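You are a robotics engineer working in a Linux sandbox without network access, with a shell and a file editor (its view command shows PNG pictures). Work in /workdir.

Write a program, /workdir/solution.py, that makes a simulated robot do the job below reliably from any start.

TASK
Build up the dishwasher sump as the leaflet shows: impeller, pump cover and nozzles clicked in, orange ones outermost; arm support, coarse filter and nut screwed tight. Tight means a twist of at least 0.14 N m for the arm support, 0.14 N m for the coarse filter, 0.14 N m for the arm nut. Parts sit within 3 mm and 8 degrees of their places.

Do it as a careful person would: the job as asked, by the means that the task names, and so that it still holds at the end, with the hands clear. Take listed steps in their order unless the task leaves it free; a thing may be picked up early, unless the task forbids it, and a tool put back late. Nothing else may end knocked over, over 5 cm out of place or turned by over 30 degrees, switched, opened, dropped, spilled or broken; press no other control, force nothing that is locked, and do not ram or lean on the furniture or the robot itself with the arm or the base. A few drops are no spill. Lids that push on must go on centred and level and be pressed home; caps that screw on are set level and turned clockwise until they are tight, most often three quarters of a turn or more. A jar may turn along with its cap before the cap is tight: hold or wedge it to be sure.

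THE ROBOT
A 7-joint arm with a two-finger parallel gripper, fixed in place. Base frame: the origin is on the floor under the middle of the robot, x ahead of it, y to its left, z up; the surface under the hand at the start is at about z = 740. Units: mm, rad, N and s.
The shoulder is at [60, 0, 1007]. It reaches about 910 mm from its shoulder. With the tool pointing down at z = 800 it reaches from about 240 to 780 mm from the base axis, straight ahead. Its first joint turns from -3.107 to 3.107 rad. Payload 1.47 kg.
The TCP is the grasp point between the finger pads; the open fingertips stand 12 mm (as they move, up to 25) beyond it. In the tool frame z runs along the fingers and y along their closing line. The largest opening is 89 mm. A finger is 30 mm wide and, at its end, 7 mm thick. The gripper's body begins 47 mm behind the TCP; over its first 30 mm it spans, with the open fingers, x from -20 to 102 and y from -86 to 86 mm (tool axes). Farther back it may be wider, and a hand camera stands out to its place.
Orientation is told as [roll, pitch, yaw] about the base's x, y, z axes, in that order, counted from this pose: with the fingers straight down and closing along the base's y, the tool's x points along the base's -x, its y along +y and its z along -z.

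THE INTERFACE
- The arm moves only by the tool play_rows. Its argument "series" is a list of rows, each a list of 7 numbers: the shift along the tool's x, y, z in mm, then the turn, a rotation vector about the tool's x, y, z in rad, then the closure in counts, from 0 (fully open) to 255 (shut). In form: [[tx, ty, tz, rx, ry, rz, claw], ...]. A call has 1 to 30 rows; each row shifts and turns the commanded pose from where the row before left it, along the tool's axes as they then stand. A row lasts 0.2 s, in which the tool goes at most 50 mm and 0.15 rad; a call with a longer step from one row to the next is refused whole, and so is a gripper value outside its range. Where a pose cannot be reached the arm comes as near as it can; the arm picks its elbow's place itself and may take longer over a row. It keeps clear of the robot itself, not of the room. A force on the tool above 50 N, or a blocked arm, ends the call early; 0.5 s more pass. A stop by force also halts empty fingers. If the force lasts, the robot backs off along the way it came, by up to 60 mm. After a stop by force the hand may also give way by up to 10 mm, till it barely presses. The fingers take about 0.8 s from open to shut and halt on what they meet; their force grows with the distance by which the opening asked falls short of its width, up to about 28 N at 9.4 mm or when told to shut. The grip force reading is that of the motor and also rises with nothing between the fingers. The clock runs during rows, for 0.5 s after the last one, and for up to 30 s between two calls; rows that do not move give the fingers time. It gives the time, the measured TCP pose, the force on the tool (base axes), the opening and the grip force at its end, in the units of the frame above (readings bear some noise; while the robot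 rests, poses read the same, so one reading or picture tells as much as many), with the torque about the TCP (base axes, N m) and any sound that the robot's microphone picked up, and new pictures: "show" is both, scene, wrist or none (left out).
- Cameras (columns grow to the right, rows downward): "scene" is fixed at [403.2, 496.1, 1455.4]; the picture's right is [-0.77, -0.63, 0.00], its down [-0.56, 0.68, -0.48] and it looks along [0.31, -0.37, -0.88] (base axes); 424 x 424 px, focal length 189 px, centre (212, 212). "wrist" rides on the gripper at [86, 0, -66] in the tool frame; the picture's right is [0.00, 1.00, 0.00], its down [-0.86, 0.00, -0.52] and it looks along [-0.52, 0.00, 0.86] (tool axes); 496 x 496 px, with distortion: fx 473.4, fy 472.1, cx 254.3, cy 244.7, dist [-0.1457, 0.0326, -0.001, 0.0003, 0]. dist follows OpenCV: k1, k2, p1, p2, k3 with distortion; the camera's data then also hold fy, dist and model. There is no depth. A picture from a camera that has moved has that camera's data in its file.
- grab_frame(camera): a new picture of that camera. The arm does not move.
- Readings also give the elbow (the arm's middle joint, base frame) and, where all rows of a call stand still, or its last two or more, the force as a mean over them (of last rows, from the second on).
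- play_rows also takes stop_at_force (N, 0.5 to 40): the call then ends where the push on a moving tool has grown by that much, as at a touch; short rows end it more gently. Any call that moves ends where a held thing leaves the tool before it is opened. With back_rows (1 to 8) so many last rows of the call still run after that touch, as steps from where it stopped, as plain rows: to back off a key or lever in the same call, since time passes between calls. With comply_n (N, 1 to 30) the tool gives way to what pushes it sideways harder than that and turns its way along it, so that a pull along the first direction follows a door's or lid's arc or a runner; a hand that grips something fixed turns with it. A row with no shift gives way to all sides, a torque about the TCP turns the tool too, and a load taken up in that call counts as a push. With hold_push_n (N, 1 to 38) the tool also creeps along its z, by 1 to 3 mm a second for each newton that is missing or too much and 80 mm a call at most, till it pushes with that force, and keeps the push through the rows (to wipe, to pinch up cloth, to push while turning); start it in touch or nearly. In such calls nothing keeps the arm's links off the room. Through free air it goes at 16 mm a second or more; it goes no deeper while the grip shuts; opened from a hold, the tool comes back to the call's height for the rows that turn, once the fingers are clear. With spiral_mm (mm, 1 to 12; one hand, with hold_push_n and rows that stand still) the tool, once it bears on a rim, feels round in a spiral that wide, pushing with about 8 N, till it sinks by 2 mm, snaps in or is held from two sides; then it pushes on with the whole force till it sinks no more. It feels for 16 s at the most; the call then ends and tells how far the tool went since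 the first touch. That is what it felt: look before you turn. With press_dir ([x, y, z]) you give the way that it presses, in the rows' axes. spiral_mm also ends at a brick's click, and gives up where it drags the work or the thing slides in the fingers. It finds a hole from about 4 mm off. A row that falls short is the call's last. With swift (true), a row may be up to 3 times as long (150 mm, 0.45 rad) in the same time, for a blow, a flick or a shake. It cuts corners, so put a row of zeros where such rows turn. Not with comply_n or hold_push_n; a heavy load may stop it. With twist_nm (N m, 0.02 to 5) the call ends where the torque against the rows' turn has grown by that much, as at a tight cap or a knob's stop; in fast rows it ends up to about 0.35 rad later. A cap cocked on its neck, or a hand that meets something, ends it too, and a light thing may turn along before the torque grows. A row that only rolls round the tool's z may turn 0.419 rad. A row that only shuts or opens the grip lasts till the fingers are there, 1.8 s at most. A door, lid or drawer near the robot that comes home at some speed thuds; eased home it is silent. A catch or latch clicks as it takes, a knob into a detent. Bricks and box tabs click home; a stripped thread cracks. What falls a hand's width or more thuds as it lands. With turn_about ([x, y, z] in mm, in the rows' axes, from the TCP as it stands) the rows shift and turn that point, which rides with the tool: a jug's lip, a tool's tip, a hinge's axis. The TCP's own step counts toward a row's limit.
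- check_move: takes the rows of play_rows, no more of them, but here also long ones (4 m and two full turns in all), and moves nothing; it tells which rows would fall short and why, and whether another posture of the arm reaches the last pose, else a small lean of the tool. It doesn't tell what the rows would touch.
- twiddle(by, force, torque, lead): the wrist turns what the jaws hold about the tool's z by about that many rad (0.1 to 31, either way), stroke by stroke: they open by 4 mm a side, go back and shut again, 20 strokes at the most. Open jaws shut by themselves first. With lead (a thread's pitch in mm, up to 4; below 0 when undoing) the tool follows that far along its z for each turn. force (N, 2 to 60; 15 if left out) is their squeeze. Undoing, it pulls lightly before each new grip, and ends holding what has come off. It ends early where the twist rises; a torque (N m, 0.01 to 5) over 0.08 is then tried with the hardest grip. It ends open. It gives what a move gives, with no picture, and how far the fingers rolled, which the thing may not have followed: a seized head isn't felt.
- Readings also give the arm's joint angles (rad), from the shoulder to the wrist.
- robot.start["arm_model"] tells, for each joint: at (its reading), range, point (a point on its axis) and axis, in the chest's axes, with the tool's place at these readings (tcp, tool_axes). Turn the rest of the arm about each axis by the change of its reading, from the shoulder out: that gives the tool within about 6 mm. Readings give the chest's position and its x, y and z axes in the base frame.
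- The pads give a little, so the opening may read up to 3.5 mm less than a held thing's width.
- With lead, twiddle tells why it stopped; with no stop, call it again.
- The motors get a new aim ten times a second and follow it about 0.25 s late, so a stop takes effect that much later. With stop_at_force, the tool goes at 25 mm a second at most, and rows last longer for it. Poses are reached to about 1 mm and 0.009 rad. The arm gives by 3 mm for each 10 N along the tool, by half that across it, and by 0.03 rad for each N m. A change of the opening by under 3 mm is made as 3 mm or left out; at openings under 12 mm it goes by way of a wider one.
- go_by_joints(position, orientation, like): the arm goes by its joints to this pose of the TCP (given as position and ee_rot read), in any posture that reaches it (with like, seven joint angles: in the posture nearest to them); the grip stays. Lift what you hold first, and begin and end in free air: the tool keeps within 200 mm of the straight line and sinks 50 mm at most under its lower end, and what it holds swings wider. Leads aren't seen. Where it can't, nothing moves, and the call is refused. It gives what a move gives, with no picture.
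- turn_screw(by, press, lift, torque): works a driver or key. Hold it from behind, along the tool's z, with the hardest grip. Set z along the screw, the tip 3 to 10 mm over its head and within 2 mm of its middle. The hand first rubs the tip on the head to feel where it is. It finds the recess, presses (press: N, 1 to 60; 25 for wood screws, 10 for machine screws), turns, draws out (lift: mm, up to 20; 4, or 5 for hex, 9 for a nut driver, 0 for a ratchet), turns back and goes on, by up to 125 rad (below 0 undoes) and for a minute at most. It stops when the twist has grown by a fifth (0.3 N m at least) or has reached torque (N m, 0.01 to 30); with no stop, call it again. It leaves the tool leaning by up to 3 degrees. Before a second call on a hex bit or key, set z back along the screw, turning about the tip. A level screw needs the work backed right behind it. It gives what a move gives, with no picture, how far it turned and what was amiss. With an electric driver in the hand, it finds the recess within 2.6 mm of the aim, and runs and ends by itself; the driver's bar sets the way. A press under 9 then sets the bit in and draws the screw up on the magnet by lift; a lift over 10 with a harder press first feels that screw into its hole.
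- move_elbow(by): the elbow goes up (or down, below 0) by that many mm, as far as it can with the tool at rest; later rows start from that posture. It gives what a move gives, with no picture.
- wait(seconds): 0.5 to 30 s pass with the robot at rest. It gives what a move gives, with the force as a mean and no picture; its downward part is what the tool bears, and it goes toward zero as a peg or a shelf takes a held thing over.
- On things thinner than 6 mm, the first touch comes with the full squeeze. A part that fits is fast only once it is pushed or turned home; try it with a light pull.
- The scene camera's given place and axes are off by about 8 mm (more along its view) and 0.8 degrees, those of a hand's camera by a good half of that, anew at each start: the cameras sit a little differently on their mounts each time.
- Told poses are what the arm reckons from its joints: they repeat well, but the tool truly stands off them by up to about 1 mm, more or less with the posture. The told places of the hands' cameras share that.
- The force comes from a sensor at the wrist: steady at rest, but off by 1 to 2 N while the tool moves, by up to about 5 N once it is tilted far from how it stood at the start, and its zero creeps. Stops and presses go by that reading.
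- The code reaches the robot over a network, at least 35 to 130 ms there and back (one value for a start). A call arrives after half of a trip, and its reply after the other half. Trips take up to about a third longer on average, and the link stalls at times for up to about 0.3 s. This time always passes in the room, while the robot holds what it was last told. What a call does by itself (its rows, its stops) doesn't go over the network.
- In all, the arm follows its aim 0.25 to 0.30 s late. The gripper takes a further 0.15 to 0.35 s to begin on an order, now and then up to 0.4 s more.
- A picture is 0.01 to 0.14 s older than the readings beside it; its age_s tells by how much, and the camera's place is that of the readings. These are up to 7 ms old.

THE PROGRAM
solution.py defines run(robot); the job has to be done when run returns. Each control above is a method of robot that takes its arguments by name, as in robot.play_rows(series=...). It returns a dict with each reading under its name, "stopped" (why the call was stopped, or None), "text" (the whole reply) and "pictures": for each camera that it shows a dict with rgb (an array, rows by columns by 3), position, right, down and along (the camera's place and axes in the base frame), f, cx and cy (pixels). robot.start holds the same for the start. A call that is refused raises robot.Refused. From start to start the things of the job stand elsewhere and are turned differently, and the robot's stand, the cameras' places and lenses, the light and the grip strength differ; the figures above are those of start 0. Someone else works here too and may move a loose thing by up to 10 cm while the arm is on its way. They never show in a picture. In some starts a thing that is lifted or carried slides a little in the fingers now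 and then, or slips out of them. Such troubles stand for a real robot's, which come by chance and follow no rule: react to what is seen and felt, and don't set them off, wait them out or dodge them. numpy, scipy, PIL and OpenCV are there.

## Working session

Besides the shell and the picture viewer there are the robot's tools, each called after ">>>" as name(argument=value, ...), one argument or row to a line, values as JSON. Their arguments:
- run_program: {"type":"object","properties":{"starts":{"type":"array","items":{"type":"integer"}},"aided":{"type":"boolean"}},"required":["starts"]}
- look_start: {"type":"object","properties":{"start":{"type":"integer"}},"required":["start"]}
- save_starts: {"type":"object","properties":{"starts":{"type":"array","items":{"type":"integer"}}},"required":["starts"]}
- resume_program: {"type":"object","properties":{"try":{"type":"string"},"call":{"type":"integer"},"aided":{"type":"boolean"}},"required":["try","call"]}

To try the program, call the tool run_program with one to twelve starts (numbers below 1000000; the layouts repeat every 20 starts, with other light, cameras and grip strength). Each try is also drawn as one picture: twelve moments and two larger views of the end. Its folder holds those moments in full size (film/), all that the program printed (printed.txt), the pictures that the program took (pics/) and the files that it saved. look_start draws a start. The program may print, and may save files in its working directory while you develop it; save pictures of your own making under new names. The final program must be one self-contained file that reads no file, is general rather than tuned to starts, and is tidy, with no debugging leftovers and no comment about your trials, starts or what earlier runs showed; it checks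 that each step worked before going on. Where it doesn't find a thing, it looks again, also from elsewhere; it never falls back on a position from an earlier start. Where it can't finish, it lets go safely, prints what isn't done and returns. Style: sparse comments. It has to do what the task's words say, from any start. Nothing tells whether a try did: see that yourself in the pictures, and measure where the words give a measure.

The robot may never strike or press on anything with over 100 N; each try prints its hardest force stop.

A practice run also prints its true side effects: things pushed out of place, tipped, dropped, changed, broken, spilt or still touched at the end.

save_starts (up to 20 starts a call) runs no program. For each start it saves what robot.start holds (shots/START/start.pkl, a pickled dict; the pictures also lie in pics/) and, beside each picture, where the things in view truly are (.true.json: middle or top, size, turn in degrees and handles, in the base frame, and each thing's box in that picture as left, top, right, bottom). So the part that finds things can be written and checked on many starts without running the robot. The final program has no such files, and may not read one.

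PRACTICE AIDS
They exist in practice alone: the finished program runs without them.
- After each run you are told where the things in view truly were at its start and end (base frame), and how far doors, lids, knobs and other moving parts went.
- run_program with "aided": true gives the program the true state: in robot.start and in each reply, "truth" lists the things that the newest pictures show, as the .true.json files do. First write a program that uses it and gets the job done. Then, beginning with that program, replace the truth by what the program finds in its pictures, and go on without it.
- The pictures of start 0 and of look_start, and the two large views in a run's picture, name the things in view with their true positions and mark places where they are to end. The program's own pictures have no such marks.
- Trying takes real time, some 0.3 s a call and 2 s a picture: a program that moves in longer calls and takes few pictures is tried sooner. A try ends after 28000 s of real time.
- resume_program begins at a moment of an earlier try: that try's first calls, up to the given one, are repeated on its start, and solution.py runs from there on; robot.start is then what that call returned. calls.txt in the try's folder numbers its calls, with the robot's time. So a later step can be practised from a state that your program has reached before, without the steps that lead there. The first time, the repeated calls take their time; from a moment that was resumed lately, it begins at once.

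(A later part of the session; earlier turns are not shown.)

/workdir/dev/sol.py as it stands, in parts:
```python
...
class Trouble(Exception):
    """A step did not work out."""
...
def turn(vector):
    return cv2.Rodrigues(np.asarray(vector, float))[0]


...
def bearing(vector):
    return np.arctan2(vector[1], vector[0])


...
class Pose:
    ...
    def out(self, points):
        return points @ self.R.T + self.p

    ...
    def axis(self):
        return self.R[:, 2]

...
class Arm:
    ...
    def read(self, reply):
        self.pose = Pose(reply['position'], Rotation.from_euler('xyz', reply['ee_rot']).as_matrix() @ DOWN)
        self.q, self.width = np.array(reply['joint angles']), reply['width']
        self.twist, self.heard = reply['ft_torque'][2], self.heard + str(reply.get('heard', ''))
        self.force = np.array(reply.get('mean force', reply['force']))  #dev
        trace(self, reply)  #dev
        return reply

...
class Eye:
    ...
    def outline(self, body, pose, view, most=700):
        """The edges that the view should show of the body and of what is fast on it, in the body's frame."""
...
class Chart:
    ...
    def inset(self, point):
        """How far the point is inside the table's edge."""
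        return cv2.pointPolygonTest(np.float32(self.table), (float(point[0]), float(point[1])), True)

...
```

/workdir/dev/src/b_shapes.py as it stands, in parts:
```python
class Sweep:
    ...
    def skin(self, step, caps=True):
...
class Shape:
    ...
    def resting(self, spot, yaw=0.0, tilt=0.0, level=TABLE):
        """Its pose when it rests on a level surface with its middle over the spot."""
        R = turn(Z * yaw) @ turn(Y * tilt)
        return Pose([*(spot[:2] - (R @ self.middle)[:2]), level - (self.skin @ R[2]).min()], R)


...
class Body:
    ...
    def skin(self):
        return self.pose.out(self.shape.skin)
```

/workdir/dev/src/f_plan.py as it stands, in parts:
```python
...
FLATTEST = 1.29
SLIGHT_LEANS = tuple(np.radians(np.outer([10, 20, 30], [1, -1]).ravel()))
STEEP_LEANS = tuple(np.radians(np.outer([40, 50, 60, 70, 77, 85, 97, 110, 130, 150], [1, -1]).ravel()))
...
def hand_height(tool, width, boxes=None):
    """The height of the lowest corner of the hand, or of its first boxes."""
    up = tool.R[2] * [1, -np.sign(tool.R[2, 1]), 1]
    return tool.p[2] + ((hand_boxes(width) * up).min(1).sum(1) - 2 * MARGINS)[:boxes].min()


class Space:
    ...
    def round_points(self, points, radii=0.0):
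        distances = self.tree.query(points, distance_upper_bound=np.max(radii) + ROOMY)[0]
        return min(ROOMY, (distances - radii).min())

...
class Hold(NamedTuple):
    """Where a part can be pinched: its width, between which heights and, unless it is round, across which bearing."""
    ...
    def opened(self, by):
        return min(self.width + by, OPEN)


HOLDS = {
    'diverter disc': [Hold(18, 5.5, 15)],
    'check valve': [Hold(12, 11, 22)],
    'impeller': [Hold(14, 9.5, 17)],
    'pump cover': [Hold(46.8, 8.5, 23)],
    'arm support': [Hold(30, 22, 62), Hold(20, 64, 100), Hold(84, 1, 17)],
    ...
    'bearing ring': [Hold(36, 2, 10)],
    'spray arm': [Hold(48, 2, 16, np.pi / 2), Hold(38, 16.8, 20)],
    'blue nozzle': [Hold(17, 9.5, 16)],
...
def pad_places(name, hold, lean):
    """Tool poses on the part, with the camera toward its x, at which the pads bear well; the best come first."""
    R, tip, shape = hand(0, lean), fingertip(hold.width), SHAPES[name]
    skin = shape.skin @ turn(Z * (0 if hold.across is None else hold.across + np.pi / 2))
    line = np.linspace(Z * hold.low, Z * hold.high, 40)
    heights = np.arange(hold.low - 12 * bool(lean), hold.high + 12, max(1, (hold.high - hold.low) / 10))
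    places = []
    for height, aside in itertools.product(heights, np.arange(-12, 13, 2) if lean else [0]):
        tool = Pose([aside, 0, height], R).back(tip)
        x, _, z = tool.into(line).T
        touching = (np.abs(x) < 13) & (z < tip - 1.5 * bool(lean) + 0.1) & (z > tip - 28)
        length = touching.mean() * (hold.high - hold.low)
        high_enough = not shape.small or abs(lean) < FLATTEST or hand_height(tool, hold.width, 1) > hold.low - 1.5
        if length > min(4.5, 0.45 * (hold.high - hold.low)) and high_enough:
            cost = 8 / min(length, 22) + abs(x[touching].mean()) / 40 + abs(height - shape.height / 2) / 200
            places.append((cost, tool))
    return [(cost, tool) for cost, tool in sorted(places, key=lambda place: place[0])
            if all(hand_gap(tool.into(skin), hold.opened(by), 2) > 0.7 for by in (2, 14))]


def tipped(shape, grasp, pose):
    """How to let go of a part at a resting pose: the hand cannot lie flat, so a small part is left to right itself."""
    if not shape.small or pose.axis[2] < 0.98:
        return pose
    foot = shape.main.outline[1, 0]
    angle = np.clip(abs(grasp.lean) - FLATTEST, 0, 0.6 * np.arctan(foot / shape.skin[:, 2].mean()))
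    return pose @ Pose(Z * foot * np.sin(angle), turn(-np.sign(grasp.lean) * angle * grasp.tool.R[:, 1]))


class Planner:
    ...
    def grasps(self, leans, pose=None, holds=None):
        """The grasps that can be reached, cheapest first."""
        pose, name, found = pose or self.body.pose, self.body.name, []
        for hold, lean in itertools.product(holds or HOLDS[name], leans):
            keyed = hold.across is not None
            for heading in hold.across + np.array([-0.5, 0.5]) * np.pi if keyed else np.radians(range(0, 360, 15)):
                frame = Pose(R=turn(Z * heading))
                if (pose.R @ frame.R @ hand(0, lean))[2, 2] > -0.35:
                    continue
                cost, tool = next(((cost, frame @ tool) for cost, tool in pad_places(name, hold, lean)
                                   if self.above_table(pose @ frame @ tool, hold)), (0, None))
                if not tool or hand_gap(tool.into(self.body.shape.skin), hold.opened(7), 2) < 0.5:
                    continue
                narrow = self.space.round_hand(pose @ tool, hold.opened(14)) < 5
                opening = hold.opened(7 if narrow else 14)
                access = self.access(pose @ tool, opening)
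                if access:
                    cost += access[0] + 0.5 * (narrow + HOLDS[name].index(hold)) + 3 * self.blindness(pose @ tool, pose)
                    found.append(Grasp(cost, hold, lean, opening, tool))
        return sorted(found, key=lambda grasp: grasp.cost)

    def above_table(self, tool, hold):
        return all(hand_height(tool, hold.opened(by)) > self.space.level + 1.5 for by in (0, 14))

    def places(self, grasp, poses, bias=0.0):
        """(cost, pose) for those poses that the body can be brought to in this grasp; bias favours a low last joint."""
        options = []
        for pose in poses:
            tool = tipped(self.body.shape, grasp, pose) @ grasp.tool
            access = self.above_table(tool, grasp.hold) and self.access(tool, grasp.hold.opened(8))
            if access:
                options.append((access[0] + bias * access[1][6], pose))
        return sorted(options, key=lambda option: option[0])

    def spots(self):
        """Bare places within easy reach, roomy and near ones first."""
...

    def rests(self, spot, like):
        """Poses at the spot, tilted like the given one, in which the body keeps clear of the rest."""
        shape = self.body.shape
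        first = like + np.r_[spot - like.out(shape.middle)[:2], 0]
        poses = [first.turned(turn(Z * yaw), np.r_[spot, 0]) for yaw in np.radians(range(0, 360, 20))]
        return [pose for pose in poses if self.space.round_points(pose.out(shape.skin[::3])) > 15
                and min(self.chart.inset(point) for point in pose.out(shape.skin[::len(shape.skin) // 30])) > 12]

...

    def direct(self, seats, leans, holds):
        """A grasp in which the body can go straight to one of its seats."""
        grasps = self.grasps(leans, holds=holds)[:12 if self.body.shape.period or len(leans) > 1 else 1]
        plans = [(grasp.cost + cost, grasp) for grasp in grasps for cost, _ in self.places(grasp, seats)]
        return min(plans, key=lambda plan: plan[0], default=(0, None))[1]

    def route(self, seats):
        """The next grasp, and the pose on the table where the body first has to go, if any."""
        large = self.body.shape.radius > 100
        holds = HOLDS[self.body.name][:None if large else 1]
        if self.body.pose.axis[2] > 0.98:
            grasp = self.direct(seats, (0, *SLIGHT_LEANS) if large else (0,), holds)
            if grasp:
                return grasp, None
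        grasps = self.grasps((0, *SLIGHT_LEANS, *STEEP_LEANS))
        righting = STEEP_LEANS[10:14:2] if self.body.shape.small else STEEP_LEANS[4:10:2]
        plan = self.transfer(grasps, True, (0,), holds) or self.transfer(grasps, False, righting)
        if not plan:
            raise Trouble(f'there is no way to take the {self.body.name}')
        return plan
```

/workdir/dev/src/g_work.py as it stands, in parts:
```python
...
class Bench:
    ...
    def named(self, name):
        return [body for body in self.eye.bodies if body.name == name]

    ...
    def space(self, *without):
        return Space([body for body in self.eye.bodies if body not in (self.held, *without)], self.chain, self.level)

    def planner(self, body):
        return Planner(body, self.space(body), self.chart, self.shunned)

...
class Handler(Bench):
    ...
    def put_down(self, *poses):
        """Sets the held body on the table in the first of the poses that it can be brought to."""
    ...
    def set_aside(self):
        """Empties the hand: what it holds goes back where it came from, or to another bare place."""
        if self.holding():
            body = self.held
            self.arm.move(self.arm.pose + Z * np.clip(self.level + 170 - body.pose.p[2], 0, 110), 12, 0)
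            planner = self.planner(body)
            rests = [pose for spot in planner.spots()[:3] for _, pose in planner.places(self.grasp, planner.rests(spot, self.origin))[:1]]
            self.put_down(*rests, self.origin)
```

```bash
cd /workdir/dev; cat hooks.py; cat build.py; cat x_drop.py; cat mock.py; cat t43.py; cat off.py
```

```text
import pickle, os, time as _time
_LOG = None
_CALLS = [0]
_T = [0.0]
np.set_printoptions(suppress=True, precision=2, linewidth=200)
def log(*a):
    global _LOG
    if _LOG is None: _LOG = open('log.txt', 'w')
    print('[%d %.0f]' % (_CALLS[0], _T[0]), *a, file=_LOG, flush=True)
_LAST = [None]
def note_call(control, arguments):
    _LAST[0] = (control, {k: (len(v) if k == 'series' else v) for k, v in arguments.items() if k not in ('like', 'orientation', 'position', 'press_dir', 'turn_about') and v != 'none'})
    if control == 'go_by_joints': _LAST[0] = (control, np.array(arguments['like']))
def trace(arm, reply):
    _T[0] = reply['t']
    if reply.get('pictures'): TRUTH['now'] = reply.get('truth')
    if _LAST[0] is None: return
    _CALLS[0] += 1
    known = ('stopped', 'text', 't', 'position', 'ee_rot', 'force', 'mean force', 'ft_torque', 'width', 'grasp_force', 'joint angles', 'elbow', "joints allow a turn about the tool's z of", 'pictures', 'chest position', 'chest axes', 'truth')
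    extra = {k: v for k, v in reply.items() if k not in known}
    log('   .', _LAST[0][0][:5], _LAST[0][1], 'p', reply['position'], 'F', arm.force.round(1), 'T', reply['ft_torque'], 'w', reply['width'], 'STOP %s' % reply['stopped'][8:(45 if 'as was asked' in reply['stopped'] else 160)] if reply['stopped'] else '', {k: v for k, v in extra.items() if not k.startswith('stopped')} or '', 'dq %s' % (arm.q - _LAST[0][1]) if _LAST[0][0] == 'go_by_joints' and np.abs(arm.q - _LAST[0][1]).max() > 0.1 else '')
def save_view(name, reply, arm):
    pickle.dump(dict(pic=reply['pictures']['wrist'], p=arm.pose.p, R=arm.pose.R, q=arm.q, width=arm.width, truth=reply.get('truth')), open(name + '.pkl', 'wb'))
def overlay(eye, body, pose, view, zoom=2, crop=True):
    im = cv2.resize((255 * (view.rgb[..., ::-1] / 255.) ** .7).astype(np.uint8), None, fx=zoom, fy=zoom, interpolation=cv2.INTER_CUBIC)
    edges = eye.outline(body, pose, view)
    if len(edges) < 3: return im
    _, px, n = eye.image(edges, pose, view); off, st = view.nearest_edges(px, n, 1.0)
    for u, d, s in zip(px, off, st): cv2.circle(im, tuple(np.round((u + .5) * zoom - .5).astype(int)), 1, (0, 255, 0) if abs(d) < .8 and s > .17 else (0, 0, 255), -1)
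    if crop:
        lo, hi = (np.maximum(px.min(0) - 15, 0) * zoom).astype(int), ((px.max(0) + 15) * zoom).astype(int)
        im = im[lo[1]:hi[1], lo[0]:hi[0]]
    return im
SEEN = []
def seen(body, merit, ok): SEEN.append((body, merit, ok))
_N = [0]
TRUTH = {}
_NAMES = {'dishwasher sump': 'sump', 'pump impeller': 'impeller'}
def true_of(body, pose):
    m = pose.out(body.shape.middle)
    c = [t for t in TRUTH.get('now') or [] if _NAMES.get(t['name'], t['name']) == body.name]
    if not c: return ''
    t = min(c, key=lambda t: norm(np.array(t['centre']) - m))
    return 'ERR %s tilt %.1f/%.1f yaw %.1f/%.1f' % (m - t['centre'], np.degrees(between(pose.axis, Z)), t['tilt'], np.degrees(pose.yaw), t['yaw'])
def report(what, job, body, pose, share, view):
    _N[0] += 1
    d = (pose.out(body.shape.middle) - body.middle)
    log(what, '#%d' % _N[0], body.name, 'share %.2f' % share, 'moved', d, 'tool', d @ view.tool.R, 'rot', np.degrees(rotvec(pose.R @ body.pose.R.T) @ view.tool.R), true_of(body, pose))
    cv2.imwrite('o%03d_%s_%s.jpg' % (_N[0], what, body.name.replace(' ', '')), overlay(job.eye, body, pose, view, 1, False), [cv2.IMWRITE_JPEG_QUALITY, 88])
    pickle.dump(dict(pic=view.picture, p=view.tool.p, R=view.tool.R, width=view.width, state=state_of(job), body=job.eye.bodies.index(body) if body in job.eye.bodies else None, truth=TRUTH.get('now')), open('o%03d.pkl' % _N[0], 'wb'))
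def probe(job, what):
    if not PROBE: return
    view = job.look(); body = job.held; x, y, z = job.arm.pose.R.T
    report(what, job, body, *job.eye.fit(body, [view], [slide(X, 2), slide(Y, 2)]), view)
PROBE = True
def state_of(job):
    B = job.eye.bodies
    return dict(bodies=[(b.name, b.local.p, b.local.R, 'arm' if b.carrier is job.arm else B.index(b.carrier) if b.carrier else None) for b in B], mount=(job.eye.mount.p, job.eye.mount.R), level=job.level, wood=job.wood, table=job.chart.table,
                done=getattr(job, 'done', 0), aim=(job.arm.aim.p, job.arm.aim.R), claw=job.arm.claw, start=job.start, calls=_CALLS[0], n=_N[0])
def checkpoint(job):
    log('=== STEP', job.done, STEPS[job.done].part if job.done < len(STEPS) else 'end', 'after call', _CALLS[0], 'cpu %.0f' % _time.process_time())
    pickle.dump(state_of(job), open('state%02d.pkl' % job.done, 'wb'))
    if job.done >= STOP_AT: raise KeyError('stop')
STOP_AT = 99
RESUME = None
def restore(job, s):
    job.eye.bodies = B = [Body(n, Pose(p, R)) for n, p, R, _ in s['bodies']]
    for b, (_, _, _, c) in zip(B, s['bodies']): b.carrier = job.arm if c == 'arm' else None if c is None else B[c]; b.fast = c not in ('arm', None) and b.name in ('arm support', 'coarse filter', 'arm nut')
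    job.eye.mount, job.eye.calibrated, job.level, job.wood = Pose(*s['mount']), True, s['level'], s['wood']
    job.chart = Chart.__new__(Chart); job.chart.table = s['table']
_KEEP = ('arm_model', 'chest position', 'chest axes')
def _state():
    import base64
    return pickle.loads(base64.b64decode(RESUME))
def patched(robot):
    if RESUME is None: return robot
    class R2:
        start = {**robot.start, **_state()['start']}
        def __getattr__(self, k): return getattr(robot, k)
    return R2()
def resume(job):
    job.start = {k: job.arm.robot.start[k] for k in _KEEP}
    if RESUME is None: return
    s = _state(); restore(job, s); job.explore = lambda: None
    job.done, job.arm.aim, job.arm.claw = s['done'], Pose(*s['aim']), s['claw']; _CALLS[0] = s['calls']; _N[0] = s['n']
def seated(job, body):
    view = job.look()
    if body.carrier.name == 'spray arm': job.fit_spray_arm(view)
    report('seated', job, body, *job.eye.fit(body, [view], [slide(Z, 1.5), slide(X, 1), slide(Y, 1)]), view)
def scanned(scan, fits): scan.fits = fits
import sys, glob, re, base64, os
def source(final=False, extra=None, state=None, sets=()):
    parts = [open(f).read().rstrip('\n') for f in sorted(glob.glob('/workdir/dev/src/*.py'))]
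    if not final: parts.insert(1, open('/workdir/dev/hooks.py').read())
    if extra: parts.append(open(extra).read())
    if state: parts.append('RESUME = %r' % base64.b64encode(open(state, 'rb').read()))
    parts += list(sets)
    s = '\n\n\n'.join(parts) + '\n'
    if final: s = ''.join(l for l in s.splitlines(True) if not l.rstrip().endswith('#dev'))
    return s
if __name__ == '__main__':
    a = sys.argv[1:]; final = '--final' in a
    extra = next((x for x in a if x.endswith('.py')), None); state = next((x for x in a if x.endswith('.pkl')), None)
    open('/workdir/solution.py', 'w').write(source(final, extra, state, [x for x in a if '=' in x]))
    compile(open('/workdir/solution.py').read(), 'solution.py', 'exec')
    if state:
        import pickle; print('resume at call', pickle.load(open(state, 'rb'))['calls'])
KIND = 1
class Dropped(Exception): pass
def _drop_rows(arm, poses, k, width):
    steps = [a.inverse() @ b for a, b in zip([arm.aim, *poses], poses)]
    claw = int(np.clip(round((OPEN - width) / 0.35), 0, 255))
    rows = [[*map(float, np.r_[s.p, rotvec(s.R)]), claw if i >= k else arm.claw] for i, s in enumerate(steps)]
    for first in range(0, len(rows), 30): arm.call('play_rows', series=rows[first:first + 30], show='none')
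    arm.claw = claw; arm.aim = arm.pose; arm.play([], 4)
def _dump(job, name, views, info):
    pickle.dump(dict(views=[dict(pic=v.picture, p=v.tool.p, R=v.tool.R, width=v.width, truth=v.truth) for v in views], state=state_of(job), **info), open(name, 'wb'))
_look = Bench.look
def look(self, reply=None):
    v = _look(self, reply); v.truth = TRUTH.get('now'); return v
Bench.look = look
def drop_step(job, step, rng):
    body = job.fetch(step); arm = job.arm
    mode = rng.choice(['travel', 'hover'], p=[0.45, 0.55]); width = job.grasp.hold.width + 9
    if mode == 'travel':
        def follow(poses, rest=2, **o):
            del arm.follow
            k = max(0, len(poses) - int(rng.integers(3, 7))); log('drop at', k, len(poses))
            _drop_rows(arm, poses[:k + 4], k, width); raise Dropped
        arm.follow = follow
        try: job.bring(body, step)
        except Dropped: pass
    else:
        seat = job.bring(body, step); goal = seat @ body.local.inverse() + Z * (step.travel + 6)
        _drop_rows(arm, [Pose(arm.aim.p + s * (goal.p - arm.aim.p), arm.aim.R) for s in (0.5, 1)], 0, width)
    last = body.pose; body.ride(None); job.forget(body); job.held = None; job.last_seen.clear()
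    arm.move(arm.pose + Z * 60); arm.grip(OPEN)
    sump = job.sump; way = bearing(sump.middle - job.chain.base)
    spot = job.chain.base + flat(way) * min(norm((sump.middle - job.chain.base)[:2]), 590) + Z * job.level
    views = job.views_from([Pose(spot + Z * 260, hand(way + a))] for a in (2.4, 0.8, -0.8, -2.4)) + job.look_round(last.p)
    _dump(job, 'd%02d.pkl' % job.done, views, dict(name=body.name, last=(last.p, last.R), mode=mode))
    c = [t for v in views for t in v.truth or [] if _NAMES.get(t['name'], t['name']) == body.name and not any(norm(b.middle - t['centre']) < 5 for b in job.named(body.name))]
    if c:
        t = c[0]; log('DROP', body.name, mode, 'from', sump.pose.into(last.p), 'to', sump.pose.into(np.array(t['centre'])), 'tilt', t['tilt'], 'seat', step.seat, arm.heard)
        b = Body(body.name, Pose()); b.pose = Pose(np.array(t['centre']) - b.shape.middle, last.R); job.eye.bodies.append(b); b.ride(Body('leaflet', Pose()) if 0 else sump)
    else: log('DROP', body.name, mode, 'unseen')
def work(self):
    rng = np.random.default_rng(int(abs(self.arm.pose.p).sum() * 10))
    self.explore()
    plan = {1: 'ddddd', 2: '----ssdddd', 3: '----sd', 5: '----ssssssdddddddd'}[KIND]
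    for i, what in enumerate(plan):
        self.done = i; checkpoint(self)
        if what == 's': self.persist(self.carry_out, STEPS[i])
        if what == 'd':
            try:
                if STEPS[i].base == 'spray arm':
                    STEPS[i] = STEPS[i]._replace(seat=(-abs(STEPS[i].seat[0]), 0, 9))
                    b = self.named('spray arm')[0]; b.pose = b.pose.turned(turn(Z * np.pi * round(wrap(self.sump.pose.yaw - b.pose.yaw) / np.pi)), b.middle)
                self.set_aside(); drop_step(self, STEPS[i], rng)
            except Trouble as t: log('TROUBLE', t); self.arm.__dict__.pop('follow', None)
Job.work = work
from off import *
import traceback
L = pickle.load(open('/workdir/tmp/layouts.pkl', 'rb'))
class Fake:
    class Refused(Exception): pass
    def __init__(s, k):
        s.start = pickle.load(open(f'/workdir/shots/{k}/start.pkl', 'rb')); s.chain = Chain(s.start); s.q = np.array(s.start['joint angles']); s.pose = s.chain.forward(s.q)[0]; s.t = 0; s.w = OPEN; s.n = 0; s.notes = []
    def reply(s): s.n += 1; return dict(t=s.t, position=s.pose.p.round(2).tolist(), ee_rot=Rotation.from_matrix(s.pose.R @ DOWN).as_euler('xyz'), width=s.w, force=[0, 0, 0], ft_torque=[0, 0, 0], stopped=None, text='', **{'joint angles': s.q})
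    def play_rows(s, series, **o):
        assert len(series) <= 30
        for r in series:
            assert norm(r[:3]) <= 50 and (norm(r[3:6]) <= 0.15 or (not any(r[:5]) and abs(r[5]) < .419)), r
            s.pose = s.pose @ Pose(r[:3], turn(r[3:6])); q = s.chain.solve(s.pose, s.q); s.t += 0.2
            if q is None: s.notes.append('noik@%s' % STEPS[min(s.job.done, len(STEPS) - 1)].part)
            else: s.q = q
            s.w = OPEN - .35 * r[6] if r[6] < 255 else s.next_width
        s.t += .6; return s.reply()
    def go_by_joints(s, position, orientation, like):
        s.q = np.array(like); s.pose = s.chain.forward(s.q)[0]; s.t += 3; s.notes.append('jump@%s' % STEPS[s.job.done].part); return s.reply()
sol.seated = lambda *a: None; NOTES = []; sol.log = lambda *a: NOTES.append(a) if a[0] in ('TROUBLE', 'route') else None; sol.PROBE = False; sol.checkpoint = lambda j: None; sol.report = lambda *a: None
class MJob(Job):
    def look(s, r=None): return None
    def measure(s, b, v): return True
    def measure_load(s, v): return 1
    def fit_sump(s, *a): return True
    def fit_spray_arm(s, *a): return True
    def screw(s, *a): pass
    def press(s, *a): pass
    def explore(s): pass
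    def slide_in(s, body, seat): s.arm.move(seat @ body.local.inverse())
    def lower(s, body, goal, step): s.arm.move(goal @ body.local.inverse())
    def close_on(s, b, g): s.arm.robot.next_width = g.hold.width; s.picks += 1; return super().close_on(b, g)
if __name__ == '__main__':
  for k in map(int, sys.argv[1:]):
    r = Fake(k); job = r.job = MJob(r); job.picks = 0; t0 = time.time()
    job.eye.bodies = [Body(n, Pose(p, R)) for n, p, R in L[k]['bodies']]; job.chart = Chart.__new__(Chart); job.chart.table = L[k]['table']; job.eye.calibrated = True
    job.eye.fit = lambda body, *a, **k: (body.pose, 1.0)
    if k == 19: b = min(job.named('blue nozzle'), key=lambda b: norm(b.middle - job.named('coarse filter')[0].middle)); b.pose = b.shape.resting(np.array([415., 314]))
    if k in (7, 9): b = min(job.named('blue nozzle'), key=lambda b: norm(b.middle[:2] - {7: (533, 450), 9: (235, 395)}[k])); b.pose = b.shape.resting(b.middle, np.radians({7: 95, 9: 0}[k]), np.pi / 2)
    if os.environ.get('LIE'):
        for nm in ('check valve', 'orange nozzle'): b = job.named(nm)[0]; b.pose = b.shape.resting(b.middle, k * 2.4, b.shape.tilts[1])
    B = job.eye.bodies; job.eye.bodies = []; job.arm.move(job.arm.pose + Z * (1120 - job.arm.pose.p[2])); NOTES.clear(); n = len(job.survey()); job.eye.bodies = B
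    try: job.work(); res = 'ok'
    except Trouble as t: res = 'FAIL %s: %s %s' % (STEPS[job.done].part, t, [f.name for f in traceback.extract_tb(t.__traceback__)][2:])
    print(k, res, 'views', n, 'picks', job.picks, 'calls', r.n, 'sim %.0f' % r.t, 'cpu %.0f' % (time.time() - t0), sorted(set(r.notes)), [str(a[1]) for a in NOTES if a[0] == 'TROUBLE'], [(a[1][:8], round(a[4])) for a in NOTES if a[0] == 'route' and a[4] and ('nozzle' in a[1] or abs(a[4]) > 35)], flush=True)
from off import *
import sys
files = sorted(glob.glob('/workdir/runs/02[3-9]*/d[0-9]*.pkl'))
if len(sys.argv) > 2: files = [f for f in files if any(a in f for a in sys.argv[2:])]
else: files = files[int(sys.argv[1])::2]
def load_drop(f):
    d = pickle.load(open(f, 'rb')); s = d['state']; r = _Rob0(); v0 = d['views'][0]
    r.start = {**s['start'], 't': 0, 'position': v0['p'], 'ee_rot': Rotation.from_matrix(v0['R'] @ DOWN).as_euler('xyz'), 'joint angles': np.zeros(7), 'width': 88.8, 'force': [0, 0, 0], 'ft_torque': [0, 0, 0]}
    job = Job(r); job.start = s['start']; restore(job, s); job.done = s['done']; job.arm.q = job.chain.solve(job.arm.pose)
    views = [View(v['pic'], Pose(v['p'], v['R']), v['width'], job.eye) for v in d['views']]
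    c = [t for v in d['views'] for t in v['truth'] or [] if NAMES.get(t['name'], t['name']) == d['name'] and not any(norm(b.middle - t['centre']) < 5 for b in job.named(d['name']))]
    return job, views, d, c[0] if c else None
class _Rob0:
    class Refused(Exception): pass
if __name__ == '__main__':
  for f in files:
    job, views, d, t = load_drop(f); step = STEPS[job.done]
    if step.base == 'spray arm': step = step._replace(seat=(-abs(step.seat[0]), 0, 9))
    for b in job.named('spray arm'):
        if b.carrier and b.pose.p[2] > 850 and job.done > 9:
            b.pose = job.eye.fit(b, views[:2], [spin(Z, 0.8), spin(b.pose.R[:, 1], 0.05)])[0]
    seat = min(job.seats(step), key=lambda p: abs(wrap(p.yaw - bearing(d['last'][1][:, 0]))))
    t0 = time.time(); scan = Scan(job.eye, views, job.wood, d['name'])
    pose, share = scan.find(job.sump, seat, step.travel); m = pose.out(scan.body.shape.middle)
    ok = t and norm(m - t['centre']) < 3.5
    others = [s for p, s in scan.fits if not t or norm(p.out(scan.body.shape.middle) - t['centre']) > 8]
    print(f.split('/')[-2][9:], d['name'][:12].ljust(12), 'OK ' if ok else '-- ', '%.2f' % share, 'false %.2f' % max(others, default=0), 'tilt %3.0f/%3s' % (np.degrees(between(pose.axis, Z)), t and t['tilt']), 'err', (m - t['centre']).round(1) if t else '', 'at', job.sump.pose.into(np.array(t['centre'])).round() if t else '', '%.0fs' % (time.time() - t0), flush=True)
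import sys, glob, json, time; sys.path.insert(0, '/workdir/dev')
import build, os; open('/workdir/dev/sol%d.tmp' % os.getpid(), 'w').write(build.source()); os.replace('/workdir/dev/sol%d.tmp' % os.getpid(), '/workdir/dev/sol.py')
from sol import *
import sol
from mont import mont
def load(f, eye):
    d = pickle.load(open(f, 'rb')); v = View(d['pic'], Pose(d['p'], d['R']), d['width'], eye); v.d = d; return v
def fitsize(im, s):
    f = s / max(im.shape[:2]); return cv2.resize(im, None, fx=f, fy=f, interpolation=cv2.INTER_AREA if f < 1 else cv2.INTER_CUBIC)
NAMES = {'dishwasher sump': 'sump', 'pump impeller': 'impeller'}
MOUNTS = pickle.load(open('/workdir/tmp/mounts.pkl', 'rb'))
def scene(d):
    eye = Eye(); eye.mount = Pose(*MOUNTS[d]); eye.calibrated = True
    T = json.load(open(d + '/truth.json'))
    for t in T: t['name'] = NAMES.get(t['name'], t['name'])
    return eye, T, [load(f, eye) for f in sorted(glob.glob(d + '/v*.pkl'))]
DIRS = sorted(glob.glob('/workdir/runs/01[01]_start*'))
class _Rob:
    class Refused(Exception): pass
def job_from(f, q=None):
    """A job (without a robot) and the view, from a report's pickle."""
    d = pickle.load(open(f, 'rb')); s = d['state']; r = _Rob()
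    r.start = {**s['start'], 't': 0, 'position': d['p'], 'ee_rot': Rotation.from_matrix(d['R'] @ DOWN).as_euler('xyz'), 'joint angles': np.zeros(7), 'width': d['width'], 'force': [0, 0, 0], 'ft_torque': [0, 0, 0]}
    job = Job(r); job.start = s['start']; restore(job, s); job.done = s['done']; job.arm.q = job.chain.solve(job.arm.pose)
    job.held = next((b for b in job.eye.bodies if b.carrier is job.arm), None)
    v = View(d['pic'], job.arm.pose, d['width'], job.eye); TRUTH['now'] = d['truth']
    return job, v, None if d['body'] is None else job.eye.bodies[d['body']]
def pic_views(run, eye, first=1, count=12, width=88.8):
    out = []
    for f in sorted(glob.glob(run + '/pics/*_wrist.json'))[first:first + count]:
        j = json.load(open(f)); pic = dict(j); pic['rgb'] = cv2.imread(f[:-4] + 'png')[..., ::-1].copy()
        cam = Pose(j['position'], Rotation.from_matrix(np.array([j['right'], j['down'], j['along']]).T).as_matrix())
        out.append(View(pic, cam @ CAMERA.inverse(), width, eye))
    return out
```

```bash
cd /workdir/dev; python3 - <<'EOF'
import re
p='src/f_plan.py'; s=open(p).read()
s=s.replace("""        high_enough = not shape.small or abs(lean) < FLATTEST or hand_height(tool, hold.width, 1) > hold.low - 1.5
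""","""        high_enough = not (shape.small and FLATTEST < abs(lean) < 1.8) or hand_height(tool, hold.width, 1) > hold.low - 1.5
""")
s=s.replace("""    foot = shape.main.outline[1, 0]
""","""    foot = max(r for r, z in shape.main.outline if z == 0)
""")
s=s.replace("""'spray arm': [Hold(48, 2, 16, np.pi / 2), Hold(38, 16.8, 20)],""","""'spray arm': [Hold(48, 2, 16, np.pi / 2), Hold(39, 16.3, 20)],""")
s=s.replace("""        pose, name, found = pose or self.body.pose, self.body.name, []
        for hold""","""        pose, name, found = pose or self.body.pose, self.body.name, []
        floor = pose.out(self.body.shape.skin)[:, 2].min()
        for hold""")
s=s.replace("if self.above_table(pose @ frame @ tool, hold)), (0, None))","if above(pose @ frame @ tool, hold, floor)), (0, None))")
s=s.replace("""    def above_table(self, tool, hold):
        return all(hand_height(tool, hold.opened(by)) > self.space.level + 1.5 for by in (0, 14))

""","")
s=s.replace("""access = self.above_table(tool, grasp.hold) and self.access""","""access = above(tool, grasp.hold, self.space.level) and self.access""")
s=s.replace("""def tipped(shape, grasp, pose):""","""def above(tool, hold, floor):
    return all(hand_height(tool, hold.opened(by)) > floor + 1.5 for by in (0, 14))


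def tipped(shape, grasp, pose):""")
a=s.index("    def rests(self, spot, like):"); b=s.index("    def direct(self")
s=s[:a]+'''    def rests(self, spot, tilt):
        """Resting poses at the spot in which the body keeps clear of the rest."""
        shape = self.body.shape
        poses = [shape.resting(spot, yaw, tilt, self.space.level) for yaw in np.radians(range(0, 360, 20))]
        return [pose for pose in poses if self.space.round_points(pose.out(shape.skin[::3])) > 15
                and min(self.chart.inset(point) for point in pose.out(shape.skin[::len(shape.skin) // 30])) > 12]

    def rest_places(self, grasp, poses):
        """The places among resting poses; a lying body is rolled so that the fingers close level."""
        roll = Pose(R=turn(Z * (np.pi * (grasp.lean < 0) - np.pi / 2 - bearing(grasp.tool.R[:, 1]))))
        return self.places(grasp, [pose if pose.axis[2] > 0.98 else pose @ roll for pose in poses])

    def transfer(self, grasps, tilt, leans, holds=None):
        """A grasp, and a pose on the table to bring the body to, from which it can be taken with one of the leans."""
        rests = [self.rests(spot, tilt) for spot in self.spots()]
        kinds = {(grasp.hold, grasp.lean): grasp for grasp in grasps[::-1]
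                 if abs(abs(grasp.lean) - tilt) < (1.2 if tilt else 1.8)}
        plans = []
        for grasp in sorted(kinds.values(), key=lambda grasp: grasp.cost):
            for rank, poses in enumerate(rests):
                places = self.rest_places(grasp, poses)[:None if tilt else 1]
                found = [(grasp.cost + cost + then.cost + 0.1 * rank, grasp, pose) for cost, pose in places
                         for then in self.grasps(leans, pose, holds)[:1]]
                plans += found
                if found:
                    break
            if len(plans) > 3:
                break
        return min(plans, key=lambda plan: plan[0], default=(None,))[1:]

'''+s[b:]
a=s.index("        large = self.body.shape.radius > 100")
s=s[:a]+'''        shape, name = self.body.shape, self.body.name
        holds = HOLDS[name][:2 if name == 'filter screen' else 1]
        if self.body.pose.axis[2] > 0.98:
            grasp = self.direct(seats, (0, *SLIGHT_LEANS) if shape.radius > 100 else (0,), holds)
            if grasp:
                return grasp, None
        grasps = self.grasps((0, *SLIGHT_LEANS, *STEEP_LEANS))
        plan = self.transfer(grasps, 0, (0,), holds)
        if not plan and len(shape.tilts) > 1:
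            plan = self.transfer(grasps, shape.tilts[1], STEEP_LEANS[10:14:2] if shape.small else STEEP_LEANS[4:10:2])
        if not plan:
            raise Trouble(f'there is no way to take the {name}')
        return plan
'''
open(p,'w').write(s)
p='src/g_work.py'; s=open(p).read()
s=s.replace("""            planner = self.planner(body)
            rests = [pose for spot in planner.spots()[:3] for _, pose in planner.places(self.grasp, planner.rests(spot, self.origin))[:1]]
            self.put_down(*rests, self.origin)""","""            planner, tilt = self.planner(body), min(body.shape.tilts, key=lambda tilt: abs(abs(self.grasp.lean) - tilt))
            self.put_down(*(pose for spot in planner.spots()[:5]
                            for _, pose in planner.rest_places(self.grasp, planner.rests(spot, tilt))[:1]), self.origin)""")
open(p,'w').write(s)
p='mock.py'; s=open(p).read()
s=s.replace("""    B = job.eye.bodies; job.eye.bodies = []""","""    if os.environ.get('ODD'):
        for b, t in zip([*job.named('blue nozzle')[:3], *job.named('arm nut')], (57, 130, 180, 180 if k % 2 else 90)): b.pose = b.shape.resting(b.middle, k * 2.4 + t, np.radians(t))
    B = job.eye.bodies; job.eye.bodies = []""")
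s=s.replace("""[(a[1][:8], round(a[4])) for a in NOTES if a[0] == 'route' and a[4] and ('nozzle' in a[1] or abs(a[4]) > 35)]""","""[(a[1][:8], round(a[4])) for a in NOTES if a[0] == 'route' and (a[4] and ('nozzle' in a[1] or abs(a[4]) > 35) or a[3].width == 39)]""")
open(p,'w').write(s)
EOF
export OMP_NUM_THREADS=1 OPENBLAS_NUM_THREADS=1
(ODD=1 timeout 560 python3 mock.py 0 1 2 3 4 5 > /tmp/m1.txt 2>&1 &) ; timeout 560 python3 mock.py 18 0 1 2 3 4 5 6 7 8 9 10 11 12 > /tmp/m2.txt 2>&1; cat /tmp/m1.txt /tmp/m2.txt
```

```text
0 FAIL blue nozzle: there is no way to take the blue nozzle ['persist', 'carry_out', 'fetch', 'route'] views 12 picks 13 calls 151 sim 284 cpu 28 [] ['there is no way to take the blue nozzle', 'there is no way to take the blue nozzle', 'there is no way to take the blue nozzle', 'there is no way to take the blue nozzle'] [('arm supp', 77), ('coarse f', 60), ('spray ar', 0)]
1 FAIL blue nozzle: there is no way to take the blue nozzle ['persist', 'carry_out', 'fetch', 'route'] views 12 picks 13 calls 148 sim 281 cpu 20 [] ['there is no way to take the blue nozzle', 'there is no way to take the blue nozzle', 'there is no way to take the blue nozzle', 'there is no way to take the blue nozzle'] [('arm supp', -110), ('arm supp', 77), ('coarse f', 70)]
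2 FAIL blue nozzle: there is no way to take the blue nozzle ['persist', 'carry_out', 'fetch', 'route'] views 12 picks 13 calls 148 sim 279 cpu 17 [] ['there is no way to take the blue nozzle', 'there is no way to take the blue nozzle', 'there is no way to take the blue nozzle', 'there is no way to take the blue nozzle'] [('arm supp', 77), ('coarse f', 60)]
3 FAIL blue nozzle: there is no way to take the blue nozzle ['persist', 'carry_out', 'fetch', 'route'] views 12 picks 13 calls 147 sim 268 cpu 16 [] ['there is no way to take the blue nozzle', 'there is no way to take the blue nozzle', 'there is no way to take the blue nozzle', 'there is no way to take the blue nozzle'] [('arm supp', 85), ('coarse f', 70)]
4 FAIL blue nozzle: there is no way to take the blue nozzle ['persist', 'carry_out', 'fetch', 'route'] views 12 picks 14 calls 161 sim 286 cpu 18 [] ['there is no way to take the blue nozzle', 'there is no way to take the blue nozzle', 'there is no way to take the blue nozzle', 'there is no way to take the blue nozzle'] [('arm supp', 77), ('spray ar', 0)]
5 FAIL blue nozzle: there is no way to take the blue nozzle ['persist', 'carry_out', 'fetch', 'route'] views 12 picks 16 calls 184 sim 353 cpu 20 ['jump@spray arm'] ['there is no way to take the blue nozzle', 'there is no way to take the blue nozzle', 'there is no way to take the blue nozzle', 'there is no way to take the blue nozzle'] [('arm supp', 77), ('coarse f', 70), ('spray ar', 0), ('blue noz', -70), ('blue noz', 85)]
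18 ok views 12 picks 24 calls 266 sim 489 cpu 32 ['jump@spray arm'] [] [('arm supp', 85), ('coarse f', 70), ('spray ar', 0), ('blue noz', -30), ('blue noz', 10)]
0 ok views 12 picks 24 calls 265 sim 467 cpu 31 [] [] [('arm supp', 77), ('coarse f', 60), ('spray ar', 0), ('orange n', 10)]
1 ok views 12 picks 22 calls 239 sim 441 cpu 25 [] [] [('arm supp', -110), ('arm supp', 77), ('coarse f', 70)]
2 ok views 12 picks 22 calls 240 sim 435 cpu 21 [] [] [('arm supp', 77), ('coarse f', 60)]
3 ok views 12 picks 23 calls 249 sim 437 cpu 25 [] [] [('arm supp', 85), ('coarse f', 70), ('blue noz', 20)]
4 ok views 12 picks 23 calls 252 sim 431 cpu 23 ['noik@arm nut'] [] [('arm supp', 77), ('spray ar', 0)]
5 ok views 12 picks 24 calls 263 sim 471 cpu 27 ['jump@spray arm'] [] [('arm supp', 77), ('coarse f', 70), ('spray ar', 0), ('orange n', -30)]
6 ok views 12 picks 22 calls 242 sim 437 cpu 21 [] [] [('arm supp', 85)]
7 ok views 12 picks 26 calls 286 sim 506 cpu 33 ['jump@arm support'] [] [('arm supp', 130), ('arm supp', 70), ('coarse f', 70), ('blue noz', 85)]
8 ok views 12 picks 26 calls 285 sim 496 cpu 34 [] [] [('arm supp', -97), ('arm supp', 77), ('filter s', 40), ('coarse f', -40), ('blue noz', 10), ('blue noz', 20)]
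9 ok views 12 picks 23 calls 251 sim 444 cpu 22 ['jump@arm support'] [] [('arm supp', 77), ('coarse f', 60), ('blue noz', 70), ('blue noz', 85)]
10 ok views 12 picks 25 calls 273 sim 473 cpu 30 [] [] [('arm supp', 110), ('arm supp', 77), ('coarse f', -40), ('spray ar', 0), ('orange n', 20)]
11 ok views 12 picks 24 calls 261 sim 458 cpu 30 [] [] [('arm supp', 110), ('arm supp', 77), ('coarse f', -60), ('blue noz', -30), ('blue noz', -30)]
12 ok views 12 picks 23 calls 254 sim 457 cpu 23 ['jump@spray arm'] [] [('arm supp', 85), ('coarse f', 70), ('spray ar', 0)]
```

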